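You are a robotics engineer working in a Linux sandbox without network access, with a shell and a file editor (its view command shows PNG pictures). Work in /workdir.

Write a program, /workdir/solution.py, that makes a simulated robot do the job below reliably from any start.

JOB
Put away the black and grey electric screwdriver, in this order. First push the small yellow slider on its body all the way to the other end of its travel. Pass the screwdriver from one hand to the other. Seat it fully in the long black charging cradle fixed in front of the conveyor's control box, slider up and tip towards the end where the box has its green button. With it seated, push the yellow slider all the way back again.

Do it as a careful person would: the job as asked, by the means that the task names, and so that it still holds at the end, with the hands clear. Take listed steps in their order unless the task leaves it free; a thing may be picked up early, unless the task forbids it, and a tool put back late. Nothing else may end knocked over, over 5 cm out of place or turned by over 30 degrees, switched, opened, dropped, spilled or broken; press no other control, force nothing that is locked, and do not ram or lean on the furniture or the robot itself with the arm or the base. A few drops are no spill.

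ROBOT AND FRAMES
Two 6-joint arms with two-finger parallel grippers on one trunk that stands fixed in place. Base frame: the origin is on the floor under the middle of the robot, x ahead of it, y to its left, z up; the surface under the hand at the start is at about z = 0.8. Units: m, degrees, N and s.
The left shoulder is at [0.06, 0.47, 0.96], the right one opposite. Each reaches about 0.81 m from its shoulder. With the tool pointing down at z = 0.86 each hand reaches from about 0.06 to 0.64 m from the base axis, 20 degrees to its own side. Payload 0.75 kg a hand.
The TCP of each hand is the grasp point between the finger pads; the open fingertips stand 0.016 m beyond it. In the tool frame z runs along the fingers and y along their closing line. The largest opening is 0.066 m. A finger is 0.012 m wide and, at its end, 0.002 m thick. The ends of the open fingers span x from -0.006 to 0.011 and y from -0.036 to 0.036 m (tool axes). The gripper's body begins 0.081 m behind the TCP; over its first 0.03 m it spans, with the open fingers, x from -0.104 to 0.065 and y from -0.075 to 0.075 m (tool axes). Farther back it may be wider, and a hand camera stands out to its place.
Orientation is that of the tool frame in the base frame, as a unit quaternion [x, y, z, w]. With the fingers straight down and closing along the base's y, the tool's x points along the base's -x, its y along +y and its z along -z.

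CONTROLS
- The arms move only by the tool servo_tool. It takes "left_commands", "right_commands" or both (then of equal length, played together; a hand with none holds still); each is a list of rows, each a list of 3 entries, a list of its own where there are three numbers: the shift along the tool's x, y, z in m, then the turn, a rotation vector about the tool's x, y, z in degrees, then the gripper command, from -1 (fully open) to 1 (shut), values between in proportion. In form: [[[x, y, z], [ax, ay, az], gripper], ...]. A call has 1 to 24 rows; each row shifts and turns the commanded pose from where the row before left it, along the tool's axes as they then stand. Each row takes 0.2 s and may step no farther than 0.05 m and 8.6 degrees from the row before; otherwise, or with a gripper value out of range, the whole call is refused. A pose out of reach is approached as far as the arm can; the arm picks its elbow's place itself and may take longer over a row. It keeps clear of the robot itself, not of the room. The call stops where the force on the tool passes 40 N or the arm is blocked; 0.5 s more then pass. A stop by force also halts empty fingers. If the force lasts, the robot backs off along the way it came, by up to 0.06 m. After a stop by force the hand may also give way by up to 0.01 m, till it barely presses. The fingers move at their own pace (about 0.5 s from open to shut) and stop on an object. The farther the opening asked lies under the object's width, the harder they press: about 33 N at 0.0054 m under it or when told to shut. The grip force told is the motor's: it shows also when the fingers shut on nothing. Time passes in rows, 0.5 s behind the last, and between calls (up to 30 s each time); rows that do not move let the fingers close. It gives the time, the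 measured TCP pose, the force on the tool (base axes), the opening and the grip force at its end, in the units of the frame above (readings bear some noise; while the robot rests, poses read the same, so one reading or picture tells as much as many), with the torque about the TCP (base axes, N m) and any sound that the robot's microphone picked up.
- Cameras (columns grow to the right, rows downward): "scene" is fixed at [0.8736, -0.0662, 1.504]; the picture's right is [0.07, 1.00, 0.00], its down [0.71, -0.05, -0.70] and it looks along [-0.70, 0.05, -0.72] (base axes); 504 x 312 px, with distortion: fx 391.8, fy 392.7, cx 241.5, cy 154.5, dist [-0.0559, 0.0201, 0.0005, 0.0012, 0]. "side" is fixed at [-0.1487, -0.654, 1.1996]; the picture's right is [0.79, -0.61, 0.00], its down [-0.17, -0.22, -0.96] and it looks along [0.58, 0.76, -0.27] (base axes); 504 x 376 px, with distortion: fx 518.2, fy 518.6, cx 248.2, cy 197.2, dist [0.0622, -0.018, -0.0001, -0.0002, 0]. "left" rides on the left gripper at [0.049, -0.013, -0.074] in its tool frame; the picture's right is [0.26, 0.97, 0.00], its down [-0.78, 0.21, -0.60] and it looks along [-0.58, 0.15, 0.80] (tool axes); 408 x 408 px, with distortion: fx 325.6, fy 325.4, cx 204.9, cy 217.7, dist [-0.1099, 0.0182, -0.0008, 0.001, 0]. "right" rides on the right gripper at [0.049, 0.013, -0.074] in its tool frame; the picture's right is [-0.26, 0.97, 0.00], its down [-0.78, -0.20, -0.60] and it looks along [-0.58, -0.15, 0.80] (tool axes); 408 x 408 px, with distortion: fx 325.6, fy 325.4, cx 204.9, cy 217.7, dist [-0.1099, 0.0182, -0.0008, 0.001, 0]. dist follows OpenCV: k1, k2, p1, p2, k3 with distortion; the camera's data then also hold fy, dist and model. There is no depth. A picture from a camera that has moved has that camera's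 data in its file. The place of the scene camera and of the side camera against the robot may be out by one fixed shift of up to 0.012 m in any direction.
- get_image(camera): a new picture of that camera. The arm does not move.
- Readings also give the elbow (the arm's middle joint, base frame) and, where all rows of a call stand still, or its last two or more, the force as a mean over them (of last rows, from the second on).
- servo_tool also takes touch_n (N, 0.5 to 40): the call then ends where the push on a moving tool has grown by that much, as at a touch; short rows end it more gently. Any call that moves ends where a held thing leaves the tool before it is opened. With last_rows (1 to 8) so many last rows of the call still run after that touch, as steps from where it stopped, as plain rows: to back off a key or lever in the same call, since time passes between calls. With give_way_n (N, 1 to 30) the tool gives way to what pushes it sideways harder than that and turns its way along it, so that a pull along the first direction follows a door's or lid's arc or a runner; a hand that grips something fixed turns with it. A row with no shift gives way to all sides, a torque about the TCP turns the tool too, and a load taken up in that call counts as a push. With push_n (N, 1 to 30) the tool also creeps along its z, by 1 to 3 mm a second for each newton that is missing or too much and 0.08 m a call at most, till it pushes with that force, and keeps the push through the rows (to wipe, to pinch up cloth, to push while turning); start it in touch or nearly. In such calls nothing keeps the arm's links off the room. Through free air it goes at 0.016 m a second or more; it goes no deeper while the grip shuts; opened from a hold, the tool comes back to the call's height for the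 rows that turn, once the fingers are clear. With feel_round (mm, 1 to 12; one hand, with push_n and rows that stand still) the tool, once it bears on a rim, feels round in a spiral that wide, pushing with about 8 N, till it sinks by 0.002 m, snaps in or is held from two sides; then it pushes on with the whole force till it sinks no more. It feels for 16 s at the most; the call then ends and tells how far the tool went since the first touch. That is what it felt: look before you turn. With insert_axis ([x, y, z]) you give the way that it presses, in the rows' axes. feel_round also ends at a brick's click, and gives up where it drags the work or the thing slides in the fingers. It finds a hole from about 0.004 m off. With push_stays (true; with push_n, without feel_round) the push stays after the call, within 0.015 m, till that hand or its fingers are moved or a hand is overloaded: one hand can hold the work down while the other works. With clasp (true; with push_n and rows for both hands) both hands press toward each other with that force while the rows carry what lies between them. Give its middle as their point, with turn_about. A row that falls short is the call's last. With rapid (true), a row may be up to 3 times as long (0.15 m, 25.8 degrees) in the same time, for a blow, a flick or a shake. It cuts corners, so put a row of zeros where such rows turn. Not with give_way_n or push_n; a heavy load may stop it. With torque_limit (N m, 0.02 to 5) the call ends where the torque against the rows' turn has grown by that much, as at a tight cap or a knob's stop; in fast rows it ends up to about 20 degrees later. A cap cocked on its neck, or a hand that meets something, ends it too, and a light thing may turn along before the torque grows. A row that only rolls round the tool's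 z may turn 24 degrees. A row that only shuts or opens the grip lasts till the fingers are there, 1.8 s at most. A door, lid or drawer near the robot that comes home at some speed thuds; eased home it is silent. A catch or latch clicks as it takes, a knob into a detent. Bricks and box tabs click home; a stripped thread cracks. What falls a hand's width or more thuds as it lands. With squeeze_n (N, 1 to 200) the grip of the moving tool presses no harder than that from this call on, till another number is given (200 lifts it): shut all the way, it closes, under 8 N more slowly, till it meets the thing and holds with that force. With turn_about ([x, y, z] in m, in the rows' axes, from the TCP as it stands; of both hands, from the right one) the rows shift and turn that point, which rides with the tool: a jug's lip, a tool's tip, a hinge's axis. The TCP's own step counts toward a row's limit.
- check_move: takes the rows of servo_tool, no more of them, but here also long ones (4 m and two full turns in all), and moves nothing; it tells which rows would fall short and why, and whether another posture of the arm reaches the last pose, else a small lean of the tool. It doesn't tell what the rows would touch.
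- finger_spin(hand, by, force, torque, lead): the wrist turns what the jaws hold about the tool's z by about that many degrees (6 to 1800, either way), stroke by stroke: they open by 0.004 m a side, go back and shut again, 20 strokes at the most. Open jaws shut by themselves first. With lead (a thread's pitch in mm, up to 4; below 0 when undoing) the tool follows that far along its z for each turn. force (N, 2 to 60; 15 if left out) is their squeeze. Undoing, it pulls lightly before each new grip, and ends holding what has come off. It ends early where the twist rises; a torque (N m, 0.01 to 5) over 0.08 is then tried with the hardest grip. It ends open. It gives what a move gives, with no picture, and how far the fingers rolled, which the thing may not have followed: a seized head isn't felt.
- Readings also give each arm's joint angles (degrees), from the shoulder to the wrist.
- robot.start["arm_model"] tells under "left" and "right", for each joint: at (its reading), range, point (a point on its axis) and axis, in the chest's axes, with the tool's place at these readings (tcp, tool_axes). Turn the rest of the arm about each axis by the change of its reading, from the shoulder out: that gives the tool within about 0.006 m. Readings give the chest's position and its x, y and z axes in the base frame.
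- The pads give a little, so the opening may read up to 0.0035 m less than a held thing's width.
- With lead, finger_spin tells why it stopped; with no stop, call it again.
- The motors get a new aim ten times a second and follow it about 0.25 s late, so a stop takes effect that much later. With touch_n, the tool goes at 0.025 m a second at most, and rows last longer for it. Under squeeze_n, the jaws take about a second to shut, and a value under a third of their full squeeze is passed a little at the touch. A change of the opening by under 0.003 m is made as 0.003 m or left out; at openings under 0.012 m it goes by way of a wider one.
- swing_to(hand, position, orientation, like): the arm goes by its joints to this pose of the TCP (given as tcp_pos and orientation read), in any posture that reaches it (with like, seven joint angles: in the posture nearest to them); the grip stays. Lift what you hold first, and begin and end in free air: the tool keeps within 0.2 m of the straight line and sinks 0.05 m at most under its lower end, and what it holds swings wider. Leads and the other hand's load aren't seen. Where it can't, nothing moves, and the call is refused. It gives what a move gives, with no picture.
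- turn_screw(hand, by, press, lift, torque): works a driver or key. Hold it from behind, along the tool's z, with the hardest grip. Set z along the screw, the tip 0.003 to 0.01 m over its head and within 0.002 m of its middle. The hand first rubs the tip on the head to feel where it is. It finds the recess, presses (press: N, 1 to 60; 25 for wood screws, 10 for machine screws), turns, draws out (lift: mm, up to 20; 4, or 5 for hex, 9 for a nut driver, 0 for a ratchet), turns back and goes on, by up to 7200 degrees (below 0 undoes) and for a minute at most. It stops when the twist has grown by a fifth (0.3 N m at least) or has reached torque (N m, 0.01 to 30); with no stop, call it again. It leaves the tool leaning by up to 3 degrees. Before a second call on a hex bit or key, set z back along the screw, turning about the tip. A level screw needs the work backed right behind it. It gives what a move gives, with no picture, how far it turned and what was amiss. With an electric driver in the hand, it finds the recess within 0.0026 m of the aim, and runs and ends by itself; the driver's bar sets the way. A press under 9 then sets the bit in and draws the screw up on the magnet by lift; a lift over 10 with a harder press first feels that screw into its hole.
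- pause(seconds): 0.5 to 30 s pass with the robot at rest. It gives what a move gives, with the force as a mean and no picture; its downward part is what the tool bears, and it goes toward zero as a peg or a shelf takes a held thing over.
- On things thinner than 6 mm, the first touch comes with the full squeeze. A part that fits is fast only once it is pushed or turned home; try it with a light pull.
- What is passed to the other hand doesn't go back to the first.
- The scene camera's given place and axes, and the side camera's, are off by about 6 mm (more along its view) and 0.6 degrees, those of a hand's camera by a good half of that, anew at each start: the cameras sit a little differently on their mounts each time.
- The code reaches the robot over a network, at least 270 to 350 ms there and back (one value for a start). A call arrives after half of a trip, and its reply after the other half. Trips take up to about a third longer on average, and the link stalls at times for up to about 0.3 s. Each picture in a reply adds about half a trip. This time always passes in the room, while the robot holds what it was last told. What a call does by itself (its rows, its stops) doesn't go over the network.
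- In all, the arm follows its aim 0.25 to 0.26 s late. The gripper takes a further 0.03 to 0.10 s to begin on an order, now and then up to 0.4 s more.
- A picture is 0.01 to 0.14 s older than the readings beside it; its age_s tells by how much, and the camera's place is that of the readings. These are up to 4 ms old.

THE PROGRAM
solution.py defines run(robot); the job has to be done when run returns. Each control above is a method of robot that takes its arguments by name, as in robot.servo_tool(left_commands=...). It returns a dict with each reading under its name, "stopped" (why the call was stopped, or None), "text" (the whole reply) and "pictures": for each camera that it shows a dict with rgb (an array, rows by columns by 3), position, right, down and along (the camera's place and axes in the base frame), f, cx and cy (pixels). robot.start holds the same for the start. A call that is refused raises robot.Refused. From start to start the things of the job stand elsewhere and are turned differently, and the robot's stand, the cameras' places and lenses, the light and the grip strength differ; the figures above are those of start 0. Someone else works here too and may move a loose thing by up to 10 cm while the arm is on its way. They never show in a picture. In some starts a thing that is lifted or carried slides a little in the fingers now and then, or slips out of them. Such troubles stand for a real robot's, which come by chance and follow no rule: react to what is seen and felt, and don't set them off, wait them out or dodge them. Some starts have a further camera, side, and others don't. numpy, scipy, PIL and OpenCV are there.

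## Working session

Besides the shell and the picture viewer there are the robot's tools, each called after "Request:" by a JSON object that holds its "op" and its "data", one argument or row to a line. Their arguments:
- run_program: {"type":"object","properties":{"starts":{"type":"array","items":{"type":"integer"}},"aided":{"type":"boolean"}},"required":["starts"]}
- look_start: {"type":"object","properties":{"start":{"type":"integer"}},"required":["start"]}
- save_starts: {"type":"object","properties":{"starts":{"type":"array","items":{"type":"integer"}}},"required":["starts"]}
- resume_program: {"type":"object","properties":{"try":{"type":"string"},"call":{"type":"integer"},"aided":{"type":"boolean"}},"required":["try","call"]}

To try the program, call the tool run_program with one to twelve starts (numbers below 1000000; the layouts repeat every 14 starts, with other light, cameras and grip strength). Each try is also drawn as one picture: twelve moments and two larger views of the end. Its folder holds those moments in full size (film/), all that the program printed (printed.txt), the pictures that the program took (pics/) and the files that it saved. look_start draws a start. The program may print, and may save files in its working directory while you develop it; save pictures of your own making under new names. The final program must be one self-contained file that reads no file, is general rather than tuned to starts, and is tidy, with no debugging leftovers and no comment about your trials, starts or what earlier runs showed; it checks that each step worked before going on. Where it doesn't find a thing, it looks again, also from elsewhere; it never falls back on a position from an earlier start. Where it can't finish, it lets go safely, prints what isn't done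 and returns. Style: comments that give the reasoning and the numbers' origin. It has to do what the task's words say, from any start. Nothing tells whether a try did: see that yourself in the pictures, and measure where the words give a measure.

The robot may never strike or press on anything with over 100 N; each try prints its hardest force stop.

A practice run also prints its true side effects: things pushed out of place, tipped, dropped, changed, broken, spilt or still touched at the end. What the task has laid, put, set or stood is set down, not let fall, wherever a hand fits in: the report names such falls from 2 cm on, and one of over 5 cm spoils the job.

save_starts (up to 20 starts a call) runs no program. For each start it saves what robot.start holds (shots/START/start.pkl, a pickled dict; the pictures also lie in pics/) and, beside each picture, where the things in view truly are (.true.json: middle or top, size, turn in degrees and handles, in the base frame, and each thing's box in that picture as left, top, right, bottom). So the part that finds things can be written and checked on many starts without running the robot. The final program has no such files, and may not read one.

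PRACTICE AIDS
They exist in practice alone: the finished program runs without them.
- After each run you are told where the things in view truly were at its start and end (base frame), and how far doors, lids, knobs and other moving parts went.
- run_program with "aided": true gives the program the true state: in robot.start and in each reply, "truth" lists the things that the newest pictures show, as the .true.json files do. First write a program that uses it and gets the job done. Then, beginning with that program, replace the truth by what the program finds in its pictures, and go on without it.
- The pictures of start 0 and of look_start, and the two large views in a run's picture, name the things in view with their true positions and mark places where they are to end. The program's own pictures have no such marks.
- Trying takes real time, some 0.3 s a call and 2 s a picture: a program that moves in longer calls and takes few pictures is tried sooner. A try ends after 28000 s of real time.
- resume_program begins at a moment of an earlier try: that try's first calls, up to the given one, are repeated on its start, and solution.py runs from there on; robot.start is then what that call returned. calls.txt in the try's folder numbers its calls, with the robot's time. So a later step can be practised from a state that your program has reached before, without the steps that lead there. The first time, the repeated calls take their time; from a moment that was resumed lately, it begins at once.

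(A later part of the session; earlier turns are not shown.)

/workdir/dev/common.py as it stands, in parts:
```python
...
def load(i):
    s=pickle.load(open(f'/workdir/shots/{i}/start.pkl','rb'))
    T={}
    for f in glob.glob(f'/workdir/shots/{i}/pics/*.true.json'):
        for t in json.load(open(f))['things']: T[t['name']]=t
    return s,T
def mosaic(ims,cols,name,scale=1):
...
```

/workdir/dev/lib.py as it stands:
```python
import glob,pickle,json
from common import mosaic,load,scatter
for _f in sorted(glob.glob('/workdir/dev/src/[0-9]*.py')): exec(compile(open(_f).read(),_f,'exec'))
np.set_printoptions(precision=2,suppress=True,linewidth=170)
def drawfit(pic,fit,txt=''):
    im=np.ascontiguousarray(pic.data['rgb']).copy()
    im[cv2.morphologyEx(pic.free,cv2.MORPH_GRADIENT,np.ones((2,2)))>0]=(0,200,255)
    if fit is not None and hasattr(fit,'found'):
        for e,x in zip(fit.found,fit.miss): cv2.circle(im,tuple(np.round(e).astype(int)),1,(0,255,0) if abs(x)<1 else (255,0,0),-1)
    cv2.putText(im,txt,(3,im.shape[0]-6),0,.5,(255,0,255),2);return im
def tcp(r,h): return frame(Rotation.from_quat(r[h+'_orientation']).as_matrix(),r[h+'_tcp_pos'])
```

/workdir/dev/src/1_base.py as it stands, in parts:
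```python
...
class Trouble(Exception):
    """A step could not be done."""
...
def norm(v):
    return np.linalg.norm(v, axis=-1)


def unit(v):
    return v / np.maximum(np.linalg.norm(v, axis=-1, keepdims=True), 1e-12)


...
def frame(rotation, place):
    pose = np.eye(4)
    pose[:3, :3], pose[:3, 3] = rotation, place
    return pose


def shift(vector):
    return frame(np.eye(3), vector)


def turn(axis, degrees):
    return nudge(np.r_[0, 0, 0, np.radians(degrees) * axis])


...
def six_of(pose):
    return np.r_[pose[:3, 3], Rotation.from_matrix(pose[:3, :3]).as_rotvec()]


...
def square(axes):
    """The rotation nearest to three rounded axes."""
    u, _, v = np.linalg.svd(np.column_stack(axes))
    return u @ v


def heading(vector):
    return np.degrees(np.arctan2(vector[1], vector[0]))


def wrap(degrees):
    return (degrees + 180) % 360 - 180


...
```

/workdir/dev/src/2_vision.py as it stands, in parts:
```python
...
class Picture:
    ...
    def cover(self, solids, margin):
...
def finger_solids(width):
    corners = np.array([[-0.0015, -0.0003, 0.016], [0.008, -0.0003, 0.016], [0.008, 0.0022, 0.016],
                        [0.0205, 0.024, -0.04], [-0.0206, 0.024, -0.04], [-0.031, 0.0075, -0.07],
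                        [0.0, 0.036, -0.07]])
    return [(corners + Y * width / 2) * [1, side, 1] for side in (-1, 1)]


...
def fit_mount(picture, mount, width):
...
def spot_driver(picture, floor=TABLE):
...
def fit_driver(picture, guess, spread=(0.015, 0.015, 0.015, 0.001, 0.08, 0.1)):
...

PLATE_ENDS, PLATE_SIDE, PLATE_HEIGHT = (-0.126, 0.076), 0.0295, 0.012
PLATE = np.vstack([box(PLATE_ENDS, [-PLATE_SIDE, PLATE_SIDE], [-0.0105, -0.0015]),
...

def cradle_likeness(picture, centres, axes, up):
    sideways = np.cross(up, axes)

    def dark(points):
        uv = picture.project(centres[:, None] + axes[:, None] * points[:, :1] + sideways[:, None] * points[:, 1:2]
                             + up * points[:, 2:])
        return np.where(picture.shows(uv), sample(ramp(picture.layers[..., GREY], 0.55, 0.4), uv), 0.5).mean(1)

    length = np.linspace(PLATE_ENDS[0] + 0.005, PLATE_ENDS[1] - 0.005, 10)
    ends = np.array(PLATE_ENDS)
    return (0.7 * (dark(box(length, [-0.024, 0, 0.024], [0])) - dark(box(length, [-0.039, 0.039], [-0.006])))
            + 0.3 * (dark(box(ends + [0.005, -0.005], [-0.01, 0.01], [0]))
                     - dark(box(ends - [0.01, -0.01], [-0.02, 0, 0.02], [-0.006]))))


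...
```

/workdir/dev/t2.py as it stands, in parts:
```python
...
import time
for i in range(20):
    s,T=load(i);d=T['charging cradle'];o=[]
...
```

```bash
cd /workdir/dev; python3 - <<'E'
s=open('src/2_vision.py').read()
a=s.index('PLATE_ENDS, PLATE_SIDE');b=s.index('def cradle_likeness')
s=s[:a]+'''PLATE_ENDS, PLATE_SIDE, PLATE_HEIGHT = np.array([-0.1244, 0.0744]), 0.0297, 0.012
PLATE = np.vstack([box(PLATE_ENDS, [-PLATE_SIDE, PLATE_SIDE], [-0.0099, -0.0017]),
                   box([-0.1226, 0.0726], [-0.0279, 0.0279], [-PLATE_HEIGHT, 0])])
POSTS = [box([x - 0.008, x + 0.008], [0.0205 * side, 0.029 * side], [0, 0.02])
         for x in (-0.0745, 0.035) for side in (-1, 1)]
END_WALL = box([-0.108, -0.102], [-0.021, 0.021], [0, 0.026])
SCREWS = box([-0.1161, 0.0658], [-0.0217, 0.0217], [0.001])
CONTACTS = box([-0.0649], [-0.007, 0.007], [0.0004])


'''+s[b:]
open('src/2_vision.py','w').write(s)
E
sed -i 's/^for i in range(20)/for i in range(0)/' t2.py; python3 t2.py
```

```text
[[ 1.    1.96  1.78 -0.11 -1.56 -1.42  0.35  0.11]
 [ 1.    2.39  1.84  1.   -1.19 -0.53  0.72  0.11]
 [ 0.95  1.17  1.   -1.25 -1.71 -1.6   0.18  0.08]
 [ 0.96  1.57  2.12 -1.17 -2.04 -1.7   0.27  0.09]
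 [ 1.   -1.06  2.06 -1.41 -2.13 -1.8   0.61  0.15]
 [ 0.96  1.37  3.71  0.4  -2.18 -2.03 -0.47  0.13]
 [ 1.    0.58  2.1  -0.5  -1.86 -1.57  0.43  0.12]
 [ 0.78 -1.23  3.94  0.45 -0.94 -2.09  1.46  0.11]
 [ 0.96  1.    3.23 -1.42 -2.07 -1.13 -0.34  0.12]]
[ 0.89  0.28 -0.15 -0.27 -1.05  0.37 -0.46  0.11] [0.11 0.5  0.53 0.63 0.16 0.23 0.1  0.01]
[ 0.81 -1.74 -3.85  1.12  2.93  2.66 -1.36  0.07] [0.09 0.92 1.35 1.3  0.47 0.47 0.37 0.02]
[ 0.93  0.92  1.8   0.78 -1.51 -1.05  1.47  0.05] [0.1  0.41 0.26 0.41 0.1  0.14 0.1  0.  ]
```

```bash
cd /workdir/dev; cat > src/3_arm.py <<'E'


# ---------------------------------------------------------------- the arms

JOINTS = [0, 1, 3, 4, 5, 6]
FRICTION = np.array([0.12, 1.0, 0.45, 0.12, 0.2, 0.15])


class Arm:
    def __init__(self, robot, name):
        self.robot, self.name = robot, name
        start = robot.start
        model = start["arm_model"][name]
        chest = frame(square(start["chest axes"]), start["chest position"])
        self.zero = np.array(model["at"])[JOINTS]
        self.limits = np.array(model["range"])[JOINTS].T
        self.points = at(chest, model["point"])[JOINTS]
        self.axes = unit(np.array(model["axis"])[JOINTS] @ chest[:3, :3].T)
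        self.tool_at_zero = chest @ frame(square(model["tool_axes"]), model["tcp"])
        self.side = np.sign(self.points[0, 1])
        self.friction = FRICTION.copy()
        self.lead = np.zeros(6)
        self.tilt = np.eye(3)
        self.grip = -1.0
        self.read(start)
        picture = Picture(start["pictures"][name])
        self.gain = picture.gain
        self.mount = inv(self.pose) @ picture.pose
        self.mount_support = 0.0

    def read(self, reply):
        self.reply = reply
        self.told = frame(Rotation.from_quat(reply[self.name + "_orientation"]).as_matrix(), reply[self.name + "_tcp_pos"])
        self.joints = self.solve(self.told, np.array(reply[self.name + "_joint angles"])[JOINTS])
        self.width = reply[self.name + "_width"]

    @property
    def pose(self):
        return frame(self.tilt @ self.told[:3, :3], self.told[:3, 3])

    def as_told(self, pose):
        return frame(self.tilt.T @ pose[:3, :3], pose[:3, 3])

    def forward(self, joints):
        rotation, place = np.eye(3), np.zeros(3)
        axes, points = [], []
        for axis, point, angle in zip(self.axes, self.points, np.radians(joints - self.zero)):
            axes.append(rotation @ axis)
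            points.append(rotation @ point + place)
            rotation = rotation @ cv2.Rodrigues(axis * angle)[0]
            place = points[-1] - rotation @ point
        tool = frame(rotation, place) @ self.tool_at_zero
        return tool, np.hstack([np.cross(axes, tool[:3, 3] - np.array(points)), axes]).T

    def solve(self, goal, joints):
        for _ in range(30):
            tool, slope = self.forward(joints)
            miss = np.r_[goal[:3, 3] - tool[:3, 3], cv2.Rodrigues(goal[:3, :3] @ tool[:3, :3].T)[0].ravel()]
            if norm(miss) < 2e-5:
                break
            step = np.linalg.solve(slope.T @ slope + 1e-4 * np.eye(6), slope.T @ miss)
            joints = joints + np.degrees(step) / max(1, 2 * np.abs(step).max())
        return joints

    def posture(self, pose, elbow=28):
        goal = self.as_told(pose)
        wrist = at(goal, -0.2 * Z) - self.points[0]
        seed = np.array([90 + self.side * heading(wrist) * -1 * -1, 20, 75, 0, 75, 0.0])
        seed[0] = -self.side * heading(wrist)
        seed[5] = heading(self.forward(seed)[0][:3, :3].T @ goal[:3, 0]) * -self.side
        joints = wrap(self.solve(goal, seed))
        reached = norm(six_of(inv(goal) @ self.forward(joints)[0])) < 1e-3
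        within = (joints > self.limits[0] + 6).all() and (joints < self.limits[1] - 6).all()
        return joints if reached and within and joints[2] > elbow else None

    def plan(self, pose, speed):
        goal = self.as_told(pose)
        end = self.posture(pose, 20)
        if end is None:
            raise Trouble(f"the {self.name} arm does not reach {np.round(pose[:3, 3], 3)}")
        angle = np.degrees(norm(six_of(inv(self.told) @ goal)[3:]))
        angle = max(angle, abs(end[5] - self.joints[5]))
        count = int(np.ceil(1.3 * max(norm(goal[:3, 3] - self.told[:3, 3]) / (0.2 * speed), angle / min(6.5, 60 * speed), 1.5)))
        pace = np.minimum(np.minimum(np.arange(count), np.arange(count)[::-1]) + 0.5, 0.23 * count)
        path = [self.joints]
        for part in np.cumsum(pace) / pace.sum():
            joints = self.joints + part * (end - self.joints)
            between = frame(self.forward(joints)[0][:3, :3], self.told[:3, 3] + part * (goal - self.told)[:3, 3])
            straight = self.solve(between, joints)
            path.append(straight if straight[2] > 18 else joints)
        return np.array(path)

    def play(self, path, rest=1, **options):
        lead = self.lead.copy()
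        last = self.forward(path[0] + lead)[0]
        rows, mark = [], path[0].copy()
        for index, joints in enumerate(path[1:], 1):
            ahead = path[min(index + 3, len(path) - 1)] - mark
            moving = np.abs(ahead) > 0.06
            lead = np.where(moving, np.sign(ahead) * self.friction, lead)
            mark = np.where(moving, joints, mark)
            tool = self.forward(joints + lead)[0]
            step = six_of(inv(last) @ tool)
            rows.append([step[:3].tolist(), np.degrees(step[3:]).tolist(), self.grip])
            last = tool
        rows += [[[0, 0, 0], [0, 0, 0], self.grip]] * rest
        for first in range(0, len(rows), 24):
            self.read(self.robot.servo_tool(**{self.name + "_commands": rows[first:first + 24]}, **options))
            if self.reply["stopped"]:
                self.lead = np.zeros(6)
                return False
        short = path[-1] - self.joints
        went = (self.joints - path[0]) * np.sign(lead)
        trace("play", self.name, len(rows), "flip", (lead - self.lead), "dq", path[-1] - path[0], "short", short, "mm", 1000 * (self.forward(path[-1])[0] - self.told)[:3, 3])
        self.lead = np.where(np.abs(went) > 0.08, lead, np.clip(lead + short, -self.friction, self.friction))
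        return True

    def move(self, pose, speed=0.15, within=None):
        if not self.play(self.plan(pose, speed)):
            return False
        for _ in range(5 if within else 0):
            if norm((pose - self.pose)[:3, 3]) < within:
                break
            if not self.play(self.plan(pose, 0.03)):
                return False
        return True

    def set_fingers(self, width, **options):
        self.grip = float(1 - 2 * width / OPEN)
        self.read(self.robot.servo_tool(**{self.name + "_commands": [[[0, 0, 0], [0, 0, 0], self.grip]] * 2}, **options))

    def look(self):
        picture = Picture(self.robot.get_image(camera=self.name)["pictures"][self.name], self.gain)
        if self.mount_support < 0.97 and self.width > OPEN - 0.001:
            fit = fit_mount(picture, self.mount, OPEN)
            if fit.support > max(self.mount_support, 0.5):
                self.mount, self.mount_support = inv(fit.pose), fit.support
        picture.pose = self.pose @ self.mount
        picture.free = 1 - picture.cover([at(inv(self.mount), solid) for solid in finger_solids(self.width)], 4)
        return picture

    def level_by(self, seen):
        up = (self.pose @ self.mount @ seen)[:3, 2]
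        self.tilt = cv2.Rodrigues(np.cross(up, Z))[0] @ self.tilt
        return self.pose @ self.mount @ seen
E
cat > devlog.py <<'E'


# ---- development only
import pickle as _pickle
_LOG = []
def trace(*a):
    with np.printoptions(precision=2, suppress=True, linewidth=250):
        _LOG.append(("trace", " ".join(str(round(float(x), 4)) if isinstance(x, (float, np.floating)) else str(x) for x in a)))
class _Spy:
    def __init__(s, r): s._r = r; s.start = r.start; s.Refused = r.Refused
    def __getattr__(s, n):
        def f(**k):
            r = getattr(s._r, n)(**k); _LOG.append((n, k, r))
            if r.get("stopped"): trace("STOPPED", r["stopped"])
            for l in r["text"].split("\n"):
                if "sound" in l or "heard" in l: trace("SOUND", l)
            return r
        return f
def truth(r, tag=""):
    T = {t["name"]: t for t in r.get("truth", [])}
    if "electric screwdriver" in T:
        d = T["electric screwdriver"]; s = T.get("screwdriver direction slider", {})
        trace("TRUTH", tag, d["centre"], "yaw", d["yaw"], "tilt", d["tilt"], "slider", s.get("now"), s.get("centre"))
_run = run
def run(robot):
    try: _run(_Spy(robot))
    finally:
        _pickle.dump((robot.start, _LOG), open("log.pkl", "wb"))
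        n = 0; out = []
        for e in _LOG:
            if e[0] == "trace": out.append("%d %s" % (n, e[1]))
            else: n += 1
        open("trace.txt", "w").write("\n".join(out) + "\n")
E
cat > exp1.py <<'E'

def hold(u,facing,lean=0,roll=0,height=0,tip=False):
    R=turn(X,roll)@turn(Z,0 if facing>0 else 180)@frame(np.diag([-1.,1,-1]),[0,0,0])@turn(Y,-lean)
    return shift([u,0,height])@R@shift(-FINGERTIP if tip else -FINGERTIP*X)
def see(arm,guess,level=True):
    pic=arm.look();fit=fit_driver(pic,inv(pic.pose)@guess)
    D=arm.level_by(fit.pose) if level and fit.slider else pic.pose@fit.pose
    trace('see',arm.name,fit.support,fit.count,fit.likeness,'slider',fit.slider,D[:3,3]*1000,heading(D[:,0]),'pitch',np.degrees(D[2,0]),'roll',np.degrees(D[2,1]),'tilt',np.degrees(cv2.Rodrigues(arm.tilt)[0].ravel()),'tip',1000*at(inv(D)@arm.pose,FINGERTIP))
    truth(arm.reply)
    return D
def run(robot):
    L=Arm(robot,'left');R=Arm(robot,'right');L.look();R.look()
    R.move(frame(np.diag([-1.,1,-1]),[0.33,-0.3,1.0]))
    D=spot_driver(Picture(robot.start['pictures']['scene']))[1]
    L.move(D@hold(0.05,-1,0,0,0.1));D=see(L,spot_driver(L.look())[1])
    L.move(D@hold(0.052,-1,0,0,0.035,True),within=0.001);D=see(L,D)
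    L.set_fingers(0)
    L.move(D@hold(0.052,-1,0,0,0.0205,True),0.03,within=0.0007);see(L,D,False)
    for u in np.arange(0.048,0.030,-0.002):
        L.move(D@hold(u,-1,0,0,0.0205,True),0.02)
        trace('u',u,1000*at(inv(D)@L.pose,FINGERTIP),L.reply['left_wrist_force']);truth(L.reply)
    see(L,D,False)
    L.move(D@hold(0.04,-1,0,0,0.045,True),0.05);L.set_fingers(OPEN);D=see(L,D)
    L.move(D@hold(0.04,-1,30,0,0.05),within=0.002);D=see(L,D)
    L.move(D@hold(0.04,-1,30,0,0.003),0.05,within=0.0015);see(L,D,False)
    L.set_fingers(0);trace(L.width,L.reply['left_grip_force']);see(L,D,False)
    G=inv(L.pose)@D
    L.move(shift(0.03*Z)@L.pose,0.04);see(L,L.pose@G,False)
    L.read(robot.pause(seconds=5));see(L,L.pose@G,False)
    H=shift([0.36,0,0.86])@turn(Z,90)
    L.move(H@inv(G),0.08,within=0.002);D=see(L,L.pose@G,False)
    R.move(D@hold(-0.07,1,30,-20,0.0)@shift(-0.08*Z),within=0.003);D=see(R,D,False)
    robot.get_image(camera='scene')
    R.move(D@hold(-0.06,1,30,-20,0.0),0.05,within=0.002);D=see(R,D,False)
    for u in(-0.05,-0.04,-0.03):
        trace(robot.check_move(right_commands=[[six_of(inv(R.pose)@D@hold(u,1,30,-20))[:3].tolist(),[0,0,0],-1]])['text'])
    R.move(D@hold(-0.05,1,30,-20,0.0),0.05,within=0.002);D=see(R,D,False)
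    robot.get_image(camera='scene');robot.get_image(camera='side')
    R.set_fingers(0);trace(R.width,R.reply['right_grip_force']);see(R,D,False);L.look()
    L.set_fingers(OPEN);L.move(L.pose@shift(-0.08*Z),0.08);D=see(R,D,False)
    R.read(robot.pause(seconds=5));see(R,D,False)
    R.move(shift(-0.04*Z)@R.pose,0.03);R.set_fingers(OPEN);R.move(shift(0.06*Z)@R.pose,0.05)
E
cat src/[1-3]*.py exp1.py devlog.py > ../solution.py; python3 -c "
from lib import *
class Rb: pass
r=Rb();r.start=load(1)[0]
for h in('left','right'):
    a=Arm(r,h);print(a.joints,a.posture(a.pose),a.posture(a.pose@turn(Z,100)),a.posture(a.pose@turn(Z,-100)@turn(Y,-30)))
"
```

```text
[22.87 -2.28 96.61 -0.08 86.37 22.73] [22.87 -2.28 96.61 -0.08 86.37 22.73] [ 22.88  -2.29  96.63  -0.14  86.34 -77.26] [ 34.69  10.03  86.3  -21.59 105.27 132.68]
[61.42 22.87 60.63 -0.04 97.14 61.36] [61.42 22.87 60.63 -0.04 97.14 61.36] [ 61.42  22.84  60.67  -0.06  97.06 161.36] [ 52.37   7.34  88.1   23.66  65.88 -53.79]
```

Request:
{"op": "run_program", "data": {
  "starts": [3],
  "aided": true
}}

```text
start 3: the program crashed; ended at 78 s after 50 calls; force stops 0; side effects: driver is still touched; picture: runs/004_start3/film.png
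truly, at the start (base frame, m): screwdriver direction slider middle [0.326, 0.14, 0.841], slid to 0.0 (shut 0.0, open 0.009); electric screwdriver middle [0.354, 0.117, 0.819], turned -39.0 degrees; charging cradle top [0.517, -0.1, 0.812], turned -90.0 degrees; screwdriver chuck middle [0.277, 0.179, 0.819], slid to -0.0 (shut 0.0, open 0.003); green start button middle [0.588, -0.098, 0.866], slid to -0.0 (shut 0.0, open 0.004); screwdriver bit middle [0.257, 0.195, 0.819], turned to 0.0 degrees (shut 0.0, open 360.0); red stop button middle [0.588, -0.145, 0.866], slid to -0.0 (shut 0.0, open 0.004); belt direction switch middle [0.588, -0.197, 0.87], turned to 45.0 degrees (shut -45.0, open 45.0); pan head screw middle [0.594, 0.201, 0.807], turned -62.0 degrees; pan head screw middle [0.603, 0.214, 0.807], turned 9.0 degrees; steel screw dish middle [0.605, 0.193, 0.809], turned -90.0 degrees; pan head screw middle [0.616, 0.201, 0.807], turned -68.0 degrees; belt speed dial middle [0.588, -0.252, 0.87], turned to 0.0 degrees (shut -135.0, open 135.0); main switch middle [0.642, -0.24, 0.87], turned to 90.0 degrees (shut 0.0, open 90.0); emergency stop button middle [0.615, -0.313, 0.884], slid to 0.0 (shut 0.0, open 0.006); small white edge block middle [0.761, 0.277, 0.809], turned -90.0 degrees
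truly, at the end (base frame, m): screwdriver direction slider middle [0.359, 0.014, 0.88], slid to 0.009 (shut 0.0, open 0.009); electric screwdriver middle [0.359, -0.004, 0.85], turned -90.0 degrees; charging cradle top [0.517, -0.1, 0.812], turned -90.0 degrees; screwdriver chuck middle [0.36, 0.088, 0.888], slid to -0.0 (shut 0.0, open 0.003); screwdriver bit middle [0.36, 0.111, 0.897], turned to -0.0 degrees (shut 0.0, open 360.0); green start button middle [0.588, -0.098, 0.866], slid to -0.0 (shut 0.0, open 0.004); red stop button middle [0.588, -0.145, 0.866], slid to -0.0 (shut 0.0, open 0.004); belt direction switch middle [0.588, -0.197, 0.87], turned to 45.0 degrees (shut -45.0, open 45.0); steel screw dish middle [0.605, 0.193, 0.809], turned -90.0 degrees; belt speed dial middle [0.588, -0.252, 0.87], turned to 0.0 degrees (shut -135.0, open 135.0); main switch middle [0.642, -0.24, 0.87], turned to 90.0 degrees (shut 0.0, open 90.0); emergency stop button middle [0.615, -0.313, 0.884], slid to 0.0 (shut 0.0, open 0.006)
truly, parts that move: screwdriver direction slider slides from 0 (shut) to 9 (open) mm: 0 at the start, 0 to 9 on the way, 9 at the end; screwdriver chuck slides from 0 (shut) to 3 (open) mm: -0 at the start, -0 to -0 on the way, -0 at the end; green start button slides from 0 (shut) to 4 (open) mm: -0 at the start, -0 to -0 on the way, -0 at the end; screwdriver bit turns from 0 (shut) to 360 (open) degrees: 0 at the start, 0 to 0 on the way, -0 at the end; red stop button slides from 0 (shut) to 4 (open) mm: -0 at the start, -0 to -0 on the way, -0 at the end; belt direction switch turns from -45 (shut) to 45 (open) degrees: 45 at the start, 45 to 45 on the way, 45 at the end; belt speed dial turns from -135 (shut) to 135 (open) degrees: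 0 at the start, 0 to 0 on the way, 0 at the end; main switch turns from 0 (shut) to 90 (open) degrees: 90 at the start, 90 to 90 on the way, 90 at the end
Traceback (most recent call last):
  File "solution.py", line 691, in run
    try: _run(_Spy(robot))
         ~~~~^^^^^^^^^^^^^
  File "solution.py", line 657, in run
    R.move(D@hold(-0.06,1,30,-20,0.0),0.05,within=0.002);D=see(R,D,False)
    ~~~~~~^^^^^^^^^^^^^^^^^^^^^^^^^^^^^^^^^^^^^^^^^^^^^^
  File "solution.py", line 597, in move
    if not self.play(self.plan(pose, speed)):
                     ~~~~~~~~~^^^^^^^^^^^^^
  File "solution.py", line 558, in plan
    raise Trouble(f"the {self.name} arm does not reach {np.round(pose[:3, 3], 3)}")
<run_path>.Trouble: the right arm does not reach [ 0.36  -0.057  0.829]
```

```bash
cd /workdir; cat runs/004*/trace.txt | sed 's/  */ /g'
```

```text
3 play right 11 flip [-0.12 -1. 0.45 0. -0.2 -0.15] dq [-22.1 -34.57 46.9 0.02 -13.15 -21.99] short [ 0.17 0.33 -0.12 -0.3 -0.02 0.12] mm [ 0.79 0.4 -1.2 ]
4 play left 11 flip [ 0.12 1. 0.45 0.12 -0.2 -0.15] dq [ 27.35 8.77 11.19 0.11 -20.52 -7.56] short [-0.14 -0.42 -0.57 0.51 0.25 -0.68] mm [ 1.28 -2.69 5.55]
6 see left 0.8774 136 0.8973 slider 0.0364 [357.27 120.9 816.15] 142.5784 pitch 0.0 roll 0.0 tilt [ 0.1 -0.99 0. ] tip [70.6 3.81 65.15]
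6 TRUTH [0.354, 0.117, 0.819] yaw -39.0 tilt 0 slider 0.0 [0.326, 0.14, 0.841]
7 play left 3 flip [-0.24 0. -0.9 0. 0. 0. ] dq [-1.85 5.46 -1.85 1.48 -3.8 -5.31] short [ 0.02 -0.01 0.5 0.16 -0.18 -0.04] mm [-2.05 1.48 -2.15]
8 play left 3 flip [0. 0. 0.9 0. 0. 0. ] dq [ 0.02 -0.01 0.5 0.16 -0.18 -0.04] short [ 0.13 -0.15 -0.24 -0.19 0.21 0.37] mm [ 0.35 -1.02 2.15]
9 play left 3 flip [ 0.24 -2. -0.9 -0.24 0.4 0.3 ] dq [ 0.13 -0.15 -0.24 -0.19 0.21 0.37] short [-0.01 0.11 0.24 0.05 0.02 0.1 ] mm [-1.15 1.28 -1.85]
10 play left 3 flip [0. 2. 0.9 0. 0. 0. ] dq [-0.01 0.11 0.24 0.05 0.02 0.1 ] short [-0.07 -0. -0.16 -0.03 -0.23 0.08] mm [ 1.65 -1.02 0.75]
11 play left 3 flip [-0.17 0. -0.9 0. -0.4 0. ] dq [-0.07 -0. -0.16 -0.03 -0.23 0.08] short [-0.06 -0.19 0.69 0.09 -0.3 -0.19] mm [-1.75 2.38 -1.75]
12 play left 3 flip [ 0. -2. 0.9 0.24 0. -0.3 ] dq [-0.06 -0.19 0.69 0.09 -0.3 -0.19] short [-0.05 0.13 -0.59 0.13 0.52 -0.08] mm [ 1.05 -1.32 1.75]
13 see left 0.8136 144 0.8745 slider 0.0368 [356.45 120.07 816.89] 142.553 pitch 0.0 roll -0.0 tilt [-0.28 -0.95 0. ] tip [53.42 -1.48 32.5 ]
13 TRUTH [0.354, 0.117, 0.819] yaw -39.0 tilt 0 slider 0.0 [0.326, 0.14, 0.841]
15 play left 4 flip [ 0.24 2. 0. -0.24 0. 0.3 ] dq [ 0.26 1.73 -0.03 -0.17 -1.38 0.33] short [ 0.11 0.15 -0.06 -0.17 -0.18 0.2 ] mm [ 0.24 -0.73 -0.81]
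16 play left 3 flip [0. 0. 0. 0. 0. 0.] dq [ 0.11 0.15 -0.06 -0.17 -0.18 0.2 ] short [-0.05 0.04 -0.14 -0.06 -0.05 -0.13] mm [ 1.04 -0.43 0.29]
17 play left 3 flip [ 0. 0. -0.7 0. 0. -0.3] dq [-0.05 0.04 -0.14 -0.06 -0.05 -0.13] short [-0.06 -0.23 0.36 -0.1 -0.13 0.46] mm [-0.36 1.57 0.09]
18 play left 3 flip [ 0. -2. 0.9 0. 0. 0.3] dq [-0.06 -0.23 0.36 -0.1 -0.13 0.46] short [-0.1 0.08 -0.18 0.31 0.02 -0.38] mm [ 0.44 -0.83 0.19]
19 play left 3 flip [-0.08 2. -0.9 0.24 0. -0.3 ] dq [-0.1 0.08 -0.18 0.31 0.02 -0.38] short [ 0.02 0.09 -0.06 -0.22 0.03 0.13] mm [ 0.44 0.27 -0.41]
20 see left 0.6923 45 0.4632 slider None [356.33 120.23 818.2 ] 142.4625 pitch -0.6958 roll -0.0005 tilt [-0.28 -0.95 0. ] tip [51.75 0.67 20.22]
20 TRUTH [0.354, 0.117, 0.819] yaw -39.0 tilt 0 slider 0.0 [0.326, 0.14, 0.841]
21 play left 3 flip [ 0. 0. 0. -0.24 0.37 0. ] dq [-0.11 0.7 -1.07 -0.22 0.44 0.01] short [-0.09 -0.09 0.22 0.01 -0.18 -0.1 ] mm [ 0.12 0.84 -0.31]
21 u 0.048 [47.61 0.73 20.81] [-10.8, 11.7, 1.5]
21 TRUTH [0.354, 0.117, 0.819] yaw -39.0 tilt 0 slider 0.0019 [0.327, 0.139, 0.841]
22 play left 3 flip [0. 0. 0. 0. 0. 0.] dq [-0.15 0.22 -0.29 0.01 0.02 -0.16] short [-0.01 -0.17 0.21 -0.1 -0.04 0.04] mm [-0.29 0.92 0.29]
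22 u 0.046 [45.22 0.57 20.21] [-9.5, 11.2, 2.7]
22 TRUTH [0.354, 0.117, 0.819] yaw -39.0 tilt 0 slider 0.0043 [0.329, 0.137, 0.841]
23 SOUND heard: click
23 play left 3 flip [0. 0. 0. 0. 0.04 0. ] dq [-0.07 0.14 -0.3 -0.1 0.17 -0.01] short [ 0.06 0.03 -0.04 -0.1 0.02 0.11] mm [-0.01 -0.19 -0.01]
23 u 0.044 [44.13 -0.14 20.51] [-11.2, 11.0, 1.6]
23 TRUTH [0.354, 0.117, 0.819] yaw -39.0 tilt 0 slider 0.0089 [0.333, 0.134, 0.841]
24 play left 3 flip [0. 0. 0. 0. 0. 0.] dq [-0. 0.34 -0.56 -0.1 0.23 0.05] short [-0. 0.09 -0.19 0.31 0.03 -0.06] mm [-0.12 -1.31 0.19]
24 u 0.042 [42.72 -1.2 20.31] [-7.7, 9.4, 2.4]
24 TRUTH [0.355, 0.117, 0.819] yaw -39.0 tilt 0 slider 0.009 [0.333, 0.134, 0.841]
25 play left 3 flip [0. 0. 0. 0.24 0. 0. ] dq [-0.06 0.4 -0.7 0.31 0.23 -0.12] short [-0.04 -0.06 0.08 0.13 -0.13 -0.11] mm [-0.03 -0.13 0.09]
25 u 0.04 [40.09 -0.16 20.42] [-10.0, 12.5, 2.1]
25 TRUTH [0.355, 0.116, 0.819] yaw -39.0 tilt 0 slider 0.009 [0.333, 0.134, 0.841]
26 play left 3 flip [0. 0. 0. 0. 0. 0.] dq [-0.1 0.25 -0.44 0.13 0.08 -0.16] short [ 0.06 0.07 -0.15 -0.31 -0.21 0.32] mm [ 1.36 -0.84 0.09]
26 u 0.038 [39.69 0.2 20.43] [-6.5, 7.5, 4.7]
26 TRUTH [0.355, 0.116, 0.819] yaw -39.0 tilt 0 slider 0.009 [0.333, 0.133, 0.841]
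27 play left 3 flip [ 0. 0. 0. -0.24 0. 0.3 ] dq [-0. 0.38 -0.67 -0.31 -0. 0.27] short [ 0.01 0.19 -0.26 -0.29 0.04 -0.1 ] mm [ 1.34 -0.36 -0.31]
27 u 0.036 [37.32 0.61 20.82] [-12.2, 12.3, 4.2]
27 TRUTH [0.357, 0.114, 0.819] yaw -39.0 tilt 0 slider 0.009 [0.335, 0.132, 0.841]
28 play left 3 flip [ 0. 0. 0. 0. 0. -0.3] dq [-0.05 0.51 -0.78 -0.29 0.25 -0.15] short [-0.08 0.08 -0. 0.29 0.26 -0.34] mm [-0.87 0.63 -0.61]
28 u 0.034 [32.83 -0.08 21.09] [-11.5, 13.1, 3.6]
28 TRUTH [0.36, 0.112, 0.819] yaw -39.0 tilt 0 slider 0.009 [0.338, 0.13, 0.841]
29 play left 3 flip [0. 0. 0. 0.24 0. 0. ] dq [-0.14 0.4 -0.53 0.29 0.47 -0.4 ] short [-0.04 0.01 0.09 0.04 0.1 -0.06] mm [-0.48 0.81 -0.51]
29 u 0.032 [31.08 0.35 21. ] [-11.8, 11.9, 5.0]
29 TRUTH [0.361, 0.111, 0.819] yaw -39.0 tilt 0 slider 0.009 [0.339, 0.128, 0.841]
30 see left 0.8795 73 0.4778 slider None [363.37 112.98 820.02] 141.9988 pitch -2.1426 roll -0.0104 tilt [-0.28 -0.95 0. ] tip [40.19 -0.68 19.39]
30 TRUTH [0.361, 0.111, 0.819] yaw -39.0 tilt 0 slider 0.009 [0.339, 0.128, 0.841]
31 play left 5 flip [ 0.24 -2. 0.9 0. 0. 0.3 ] dq [ 0.2 -3.54 0.57 0.02 3.17 0.22] short [ 0.02 -0.21 -0.22 0.08 0.48 -0.01] mm [-0.33 -0.23 2.59]
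33 see left 0.8023 142 0.8409 slider 0.0278 [363.72 113.62 817.38] 142.6059 pitch 0.0 roll 0.0 tilt [-0.28 -1.31 0. ] tip [49.62 -1.23 42. ]
33 TRUTH [0.361, 0.11, 0.819] yaw -39.0 tilt 0 slider 0.009 [0.34, 0.128, 0.841]
34 play left 7 flip [-0.24 0. 0. -0.24 -0.4 0. ] dq [ 3.53 -10.02 23.02 -21.12 -40.4 21.37] short [ 0.04 0.21 0.09 0.05 -0.39 -0.07] mm [-0.49 -0.66 -1.52]
35 see left 0.85 136 0.6063 slider 0.026 [363.68 117.03 817.48] 142.9487 pitch -0.0 roll 0.0 tilt [ 0.13 -1.47 -0. ] tip [29.96 1.52 37.55]
35 TRUTH [0.361, 0.11, 0.819] yaw -39.0 tilt 0 slider 0.009 [0.34, 0.128, 0.841]
36 play left 8 flip [0. 2. 0. 0. 0. 0.] dq [ -0.35 6.59 2.72 -12.18 -8.84 12.93] short [-0.14 -0.31 0.31 0.75 -0.38 -0.73] mm [-0.57 0.56 0.98]
37 see left 0.626 77 0.4384 slider None [366.06 116.36 817.84] 142.7902 pitch -0.4845 roll -0.001 tilt [ 0.13 -1.47 -0. ] tip [ 33.64 1. -11.92]
37 TRUTH [0.361, 0.11, 0.819] yaw -39.0 tilt 0 slider 0.009 [0.34, 0.128, 0.841]
38 0.0367 33.0
39 see left 0.6941 59 0.3886 slider None [362.96 118.05 817.87] 143.5234 pitch -0.508 roll 0.0025 tilt [ 0.13 -1.47 -0. ] tip [ 30.43 -0.22 -12.66]
39 TRUTH [0.361, 0.11, 0.819] yaw -38.0 tilt 0 slider 0.009 [0.339, 0.127, 0.841]
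40 play left 7 flip [ 0.24 -2. -0.9 0.24 0.4 -0.3 ] dq [ 0. -4.52 -1.01 9.56 4.88 -9.9 ] short [-0.3 -0.3 0.02 0.59 -0.41 -0.82] mm [ 1.7 -0.4 2.5]
41 see left 0.0806 10 0.0691 slider None [356.1 120.91 840.79] 139.4998 pitch -1.9159 roll -0.5067 tilt [ 0.13 -1.47 -0. ] tip [25.14 0.41 -7.55]
41 TRUTH [0.36, 0.111, 0.839] yaw -38.0 tilt 14 slider 0.009 [0.343, 0.125, 0.866]
43 see left 0.1495 16 -0.0183 slider None [368.97 109.93 838.47] 140.6387 pitch -2.961 roll -0.3156 tilt [ 0.13 -1.47 -0. ] tip [40.99 1.07 -1.95]
43 TRUTH [0.36, 0.11, 0.84] yaw -39.0 tilt 15 slider 0.009 [0.343, 0.123, 0.868]
45 play left 29 flip [-0.24 2. 0. 0. 0. 0. ] dq [ -6.33 15.73 -29.18 55.94 22.32 -101.08] short [ 0.29 -0.27 0.02 -0.01 -0.24 0.31] mm [-1.21 -2.09 2.52]
46 play left 3 flip [ 0.24 -2. 0. 0. -0.4 0.3 ] dq [ 0.29 -0.27 0.02 -0.01 -0.24 0.31] short [-0.02 -0.21 0.1 0.19 0. -0.61] mm [-0.21 -0.09 1.52]
47 see left 0.1095 15 0.0142 slider None [361.72 14.82 852.77] 87.0626 pitch -1.1989 roll 0.1786 tilt [ 0.13 -1.47 -0. ] tip [16.89 2.08 -6.5 ]
47 TRUTH [0.359, -0.002, 0.848] yaw -90.0 tilt 21 slider 0.009 [0.359, 0.016, 0.878]
48 play right 21 flip [ 0.24 2. -0.9 0.24 0. 0. ] dq [ 21.97 14.93 5.42 2.19 -54.56 -72.69] short [-0.16 -0.36 0.02 0.8 0.09 -0.7 ] mm [ 0.11 -0.2 2.69]
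49 see right 0.8868 141 0.7229 slider 0.0291 [362.98 -3.14 849.12] 86.8755 pitch 21.6386 roll 1.571 tilt [0. 0. 0.] tip [-56. 23.24 81.8 ]
49 TRUTH [0.359, -0.004, 0.849] yaw -90.0 tilt 22 slider 0.009 [0.359, 0.014, 0.88]
```

```bash
cd /workdir/dev
python3 - <<'E'
s=open('exp1.py').read()
s=s[:s.index('def run')]+'''
def run(robot):
    L=Arm(robot,'left');R=Arm(robot,'right');L.look()
    R.move(frame(np.diag([-1.,1,-1]),[0.33,-0.3,1.0]))
    D=spot_driver(Picture(robot.start['pictures']['scene']))[1]
    L.move(D@hold(0.05,-1,0,0,0.1));D=see(L,spot_driver(L.look())[1])
    for u,lean,h in [(0,0,0.001),(0.01,0,0.001),(-0.01,0,0.001),(0.02,0,0.001),(-0.02,0,0.001),(0.03,0,0.001),(-0.03,0,0.001),(-0.04,0,0.001),(0.02,0,0.008),(0.02,30,0.001),(-0.03,0,0.008)]:
        L.move(D@hold(0.04,-1,lean/2,0,0.07));D=see(L,spot_driver(L.look())[1])
        L.move(D@hold(u,-1,lean,0,0.03),0.08)
        L.move(D@hold(u,-1,lean,0,h),0.04,within=0.002)
        L.set_fingers(0);trace('GRASP',u,lean,h,1000*at(inv(D)@L.pose,[0.003,0,0]),L.width,L.reply['left_grip_force'],L.pose[:3,3]*1000);L.look()
        P=L.pose
        L.move(shift(0.025*Z)@P,0.04);truth(L.reply,'up')
        L.read(robot.pause(seconds=10));truth(L.reply,'10s');trace(L.pose[:3,3]*1000,L.reply['left_wrist_force'],L.reply['left_torque']);L.look()
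        L.move(P,0.03);L.set_fingers(OPEN);L.move(shift(0.04*Z)@P,0.08)
'''
open('exp2.py','w').write(s)
E
cat src/[1-3]*.py exp2.py devlog.py > ../solution.py
```

```text
(no output)
```

Request:
{"op": "run_program", "data": {
  "starts": [3],
  "aided": true
}}

```text
start 3: the program ran to its end; ended at 334 s after 155 calls; force stops 0; side effects: none; picture: runs/005_start3/film.png
truly, at the start (base frame, m): screwdriver direction slider middle [0.326, 0.14, 0.841], slid to 0.0 (shut 0.0, open 0.009); electric screwdriver middle [0.354, 0.117, 0.819], turned -39.0 degrees; charging cradle top [0.517, -0.1, 0.812], turned -90.0 degrees; screwdriver chuck middle [0.277, 0.179, 0.819], slid to -0.0 (shut 0.0, open 0.003); green start button middle [0.588, -0.098, 0.866], slid to -0.0 (shut 0.0, open 0.004); screwdriver bit middle [0.257, 0.195, 0.819], turned to 0.0 degrees (shut 0.0, open 360.0); red stop button middle [0.588, -0.145, 0.866], slid to -0.0 (shut 0.0, open 0.004); belt direction switch middle [0.588, -0.197, 0.87], turned to 45.0 degrees (shut -45.0, open 45.0); pan head screw middle [0.594, 0.201, 0.807], turned -62.0 degrees; pan head screw middle [0.603, 0.214, 0.807], turned 9.0 degrees; steel screw dish middle [0.605, 0.193, 0.809], turned -90.0 degrees; pan head screw middle [0.616, 0.201, 0.807], turned -68.0 degrees; belt speed dial middle [0.588, -0.252, 0.87], turned to 0.0 degrees (shut -135.0, open 135.0); main switch middle [0.642, -0.24, 0.87], turned to 90.0 degrees (shut 0.0, open 90.0); emergency stop button middle [0.615, -0.313, 0.884], slid to 0.0 (shut 0.0, open 0.006); small white edge block middle [0.761, 0.277, 0.809], turned -90.0 degrees
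truly, at the end (base frame, m): screwdriver direction slider middle [0.315, 0.163, 0.841], slid to 0.0 (shut 0.0, open 0.009); electric screwdriver middle [0.345, 0.141, 0.819], turned -37.0 degrees; charging cradle top [0.517, -0.1, 0.812], turned -90.0 degrees; screwdriver chuck middle [0.266, 0.201, 0.819], slid to -0.0 (shut 0.0, open 0.003); screwdriver bit middle [0.246, 0.216, 0.819], turned to 0.0 degrees (shut 0.0, open 360.0); pan head screw middle [0.591, 0.189, 0.807], turned 137.0 degrees; pan head screw middle [0.594, 0.201, 0.807], turned -62.0 degrees; pan head screw middle [0.602, 0.187, 0.807], turned 19.0 degrees; steel screw dish middle [0.605, 0.193, 0.809], turned -90.0 degrees; pan head screw middle [0.615, 0.189, 0.807], turned 142.0 degrees; pan head screw middle [0.62, 0.179, 0.807], turned 168.0 degrees; belt speed dial middle [0.588, -0.252, 0.87], turned to 0.0 degrees (shut -135.0, open 135.0); green start button middle [0.588, -0.098, 0.866], slid to -0.0 (shut 0.0, open 0.004); belt direction switch middle [0.588, -0.197, 0.87], turned to 45.0 degrees (shut -45.0, open 45.0); emergency stop button middle [0.615, -0.313, 0.884], slid to 0.0 (shut 0.0, open 0.006); red stop button middle [0.588, -0.145, 0.866], slid to -0.0 (shut 0.0, open 0.004)
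truly, parts that move: screwdriver direction slider slides from 0 (shut) to 9 (open) mm: 0 at the start, 0 to 0 on the way, 0 at the end; screwdriver chuck slides from 0 (shut) to 3 (open) mm: -0 at the start, -0 to -0 on the way, -0 at the end; green start button slides from 0 (shut) to 4 (open) mm: -0 at the start, -0 to -0 on the way, -0 at the end; screwdriver bit turns from 0 (shut) to 360 (open) degrees: 0 at the start, 0 to 0 on the way, 0 at the end; red stop button slides from 0 (shut) to 4 (open) mm: -0 at the start, -0 to -0 on the way, -0 at the end; belt direction switch turns from -45 (shut) to 45 (open) degrees: 45 at the start, 45 to 45 on the way, 45 at the end; belt speed dial turns from -135 (shut) to 135 (open) degrees: 0 at the start, 0 to 0 on the way, 0 at the end; main switch turns from 0 (shut) to 90 (open) degrees: 90 at the start, 90 to 90 on the way, 90 at the end
```

```bash
cd /workdir; grep -E "GRASP|up|10s|SOUND|STOP" runs/005*/trace.txt | sed 's/  */ /g; s/slider.*//'
```

```text
11 GRASP 0 0 0.001 [ 2.21 0.49 -1.9 ] 0.0343 32.4 [357. 118.5 815.7]
13 TRUTH up [0.354, 0.117, 0.839] yaw -39.0 tilt 0 
14 TRUTH 10s [0.355, 0.116, 0.843] yaw -39.0 tilt 0 
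26 GRASP 0.01 0 0.001 [10.96 0.52 0.14] 0.0348 32.9 [348.7 125.3 817.2]
28 TRUTH up [0.352, 0.119, 0.838] yaw -38.0 tilt 1 
29 TRUTH 10s [0.353, 0.118, 0.842] yaw -38.0 tilt 0 
39 GRASP -0.01 0 0.001 [-8.61 0.11 -0. ] 0.0343 33.3 [363.6 115.4 816.8]
41 TRUTH up [0.352, 0.122, 0.838] yaw -38.0 tilt 1 
42 TRUTH 10s [0.353, 0.12, 0.842] yaw -38.0 tilt 0 
52 GRASP 0.02 0 0.001 [21.62 -0.83 -0.54] 0.0343 33.5 [339.5 136.6 816.4]
54 TRUTH up [0.351, 0.123, 0.84] yaw -39.0 tilt 1 
55 TRUTH 10s [0.353, 0.121, 0.844] yaw -39.0 tilt 0 
65 GRASP -0.02 0 0.001 [-18.73 -0.16 -0.68] 0.0343 33.5 [370.1 114.1 816.1]
67 TRUTH up [0.351, 0.127, 0.838] yaw -39.0 tilt 0 
68 TRUTH 10s [0.353, 0.126, 0.843] yaw -39.0 tilt 0 
81 GRASP 0.03 0 0.001 [29.1 0.39 3.16] 0.036 32.8 [330.7 145.3 820.4]
83 TRUTH up [0.347, 0.129, 0.838] yaw -39.0 tilt 1 
84 TRUTH 10s [0.349, 0.127, 0.842] yaw -39.0 tilt 0 
94 GRASP -0.03 0 0.001 [-28.55 -1.01 -0.4 ] 0.0343 33.1 [376.1 112.5 816.9]
96 TRUTH up [0.349, 0.131, 0.838] yaw -39.0 tilt 1 
97 TRUTH 10s [0.351, 0.13, 0.842] yaw -39.0 tilt 0 
107 GRASP -0.04 0 0.001 [-38.58 -0.26 0.38] 0.0348 33.5 [384. 109.7 817.6]
109 TRUTH up [0.348, 0.134, 0.838] yaw -38.0 tilt 0 
110 TRUTH 10s [0.35, 0.132, 0.842] yaw -38.0 tilt 1 
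120 GRASP 0.02 0 0.008 [20.97 0.06 7.67] 0.0372 33.3 [335.9 148. 824.8]
122 TRUTH up [0.348, 0.136, 0.839] yaw -37.0 tilt 0 
123 TRUTH 10s [0.349, 0.134, 0.843] yaw -37.0 tilt 0 
133 GRASP 0.02 30 0.001 [19.59 -2.57 0.29] 0.036 33.4 [337. 152.4 818.2]
135 TRUTH up [0.345, 0.137, 0.841] yaw -38.0 tilt 0 
136 TRUTH 10s [0.346, 0.136, 0.844] yaw -38.0 tilt 0 
148 GRASP -0.03 0 0.008 [-31.98 0.65 11.17] 0.0372 32.9 [376.1 120.3 828.3]
150 TRUTH up [0.346, 0.141, 0.839] yaw -37.0 tilt 0 
151 TRUTH 10s [0.347, 0.139, 0.843] yaw -37.0 tilt 0 
```

```bash
cd /workdir
sed -n '/GRASP 0.02 0 0.001/,+9p' runs/005*/trace.txt | sed 's/  */ /g; s/slider.*//' | cut -c1-200; grep -A1 10s runs/005*/trace.txt | grep -v -e TRUTH -e '^--' | sed 's/  */ /g'; cd dev; python3 -c "
from lib import *
s,L=pickle.load(open('../runs/005_start3/log.pkl','rb'));C=[e for e in L if e[0]!='trace']
ims=[C[n][2]['pictures']['left']['rgb'] for n in (84,136)]
s,L=pickle.load(open('../runs/004_start3/log.pkl','rb'));C=[e for e in L if e[0]!='trace']
ims+=[list(C[n-1][2]['pictures'].values())[0]['rgb'] for n in (20,49)]
mosaic(ims,4,'a.png')
"
```

```text
52 GRASP 0.02 0 0.001 [21.62 -0.83 -0.54] 0.0343 33.5 [339.5 136.6 816.4]
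54 play left 6 flip [ 0. -2. -0.9 0. 0.4 0.3] dq [ 0. -2.66 -1.07 -0.03 3.72 0.06] short [-0.02 -0.83 0.5 -0.13 -0.54 0.16] mm [0.69 0.01 4.1 ]
54 TRUTH up [0.351, 0.123, 0.84] yaw -39.0 tilt 1 
55 TRUTH 10s [0.353, 0.121, 0.844] yaw -39.0 tilt 0 
55 [340.3 135.1 841.2] [4.1, -4.8, -10.5] [-0.22, -0.12, 0.03]
57 play left 7 flip [ 0. 2. 0.9 0. -0.4 0. ] dq [-0.01 2.17 1.86 -0.05 -4.38 -0.03] short [ 0.05 0.34 -0.59 0. 0.25 0.16] mm [ 1.1 -1.9 -0.1]
59 play left 5 flip [ 0.11 -2. -0.9 -0. 0.4 0. ] dq [ 0.07 -3.85 -2.38 -0.12 6.13 0.21] short [-0. 0.2 -0.01 0.04 0.31 0.08] mm [-1.01 1.01 -1.5 ]
60 play left 3 flip [0. 0. 0.9 0.24 0. 0. ] dq [ 0.6 -5.61 2.86 0.14 3.03 0.67] short [-0.02 0.41 -0.68 0.03 0.62 -0.4 ] mm [ 0.88 -1.01 0.15]
62 see left 0.7956 144 0.8788 
62 TRUTH [0.351, 0.124, 0.819] yaw -39.0 tilt 0 
14 [357.5 117.2 840.2] [2.6, -3.7, -9.6] [-0.18, -0.22, 0.0]
29 [348.3 124.5 840.9] [6.0, -6.5, -9.8] [-0.02, -0.04, -0.02]
42 [364.6 114.8 839.5] [4.4, -4.3, -10.6] [-0.22, -0.12, 0.02]
55 [340.3 135.1 841.2] [4.1, -4.8, -10.5] [-0.22, -0.12, 0.03]
68 [371.5 114.4 839.9] [2.4, -3.6, -10.0] [-0.3, -0.16, -0.02]
84 [330.2 145.4 843.5] [2.4, -3.7, -9.6] [-0.15, 0.02, 0.06]
97 [377.6 111.6 839.7] [3.6, -4.3, -10.4] [-0.24, -0.25, -0.02]
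110 [384.5 108.9 841. ] [4.7, -3.5, -10.0] [-0.31, -0.23, 0.01]
123 [336.9 147.3 849.1] [3.3, -4.1, -10.1] [-0.16, -0.15, 0.0]
136 [336.1 150.6 843.3] [3.8, -3.4, -12.5] [-0.21, -0.05, -0.11]
151 [376.2 120.1 850.8] [3.5, -3.7, -10.0] [-0.31, -0.24, 0.05]
```

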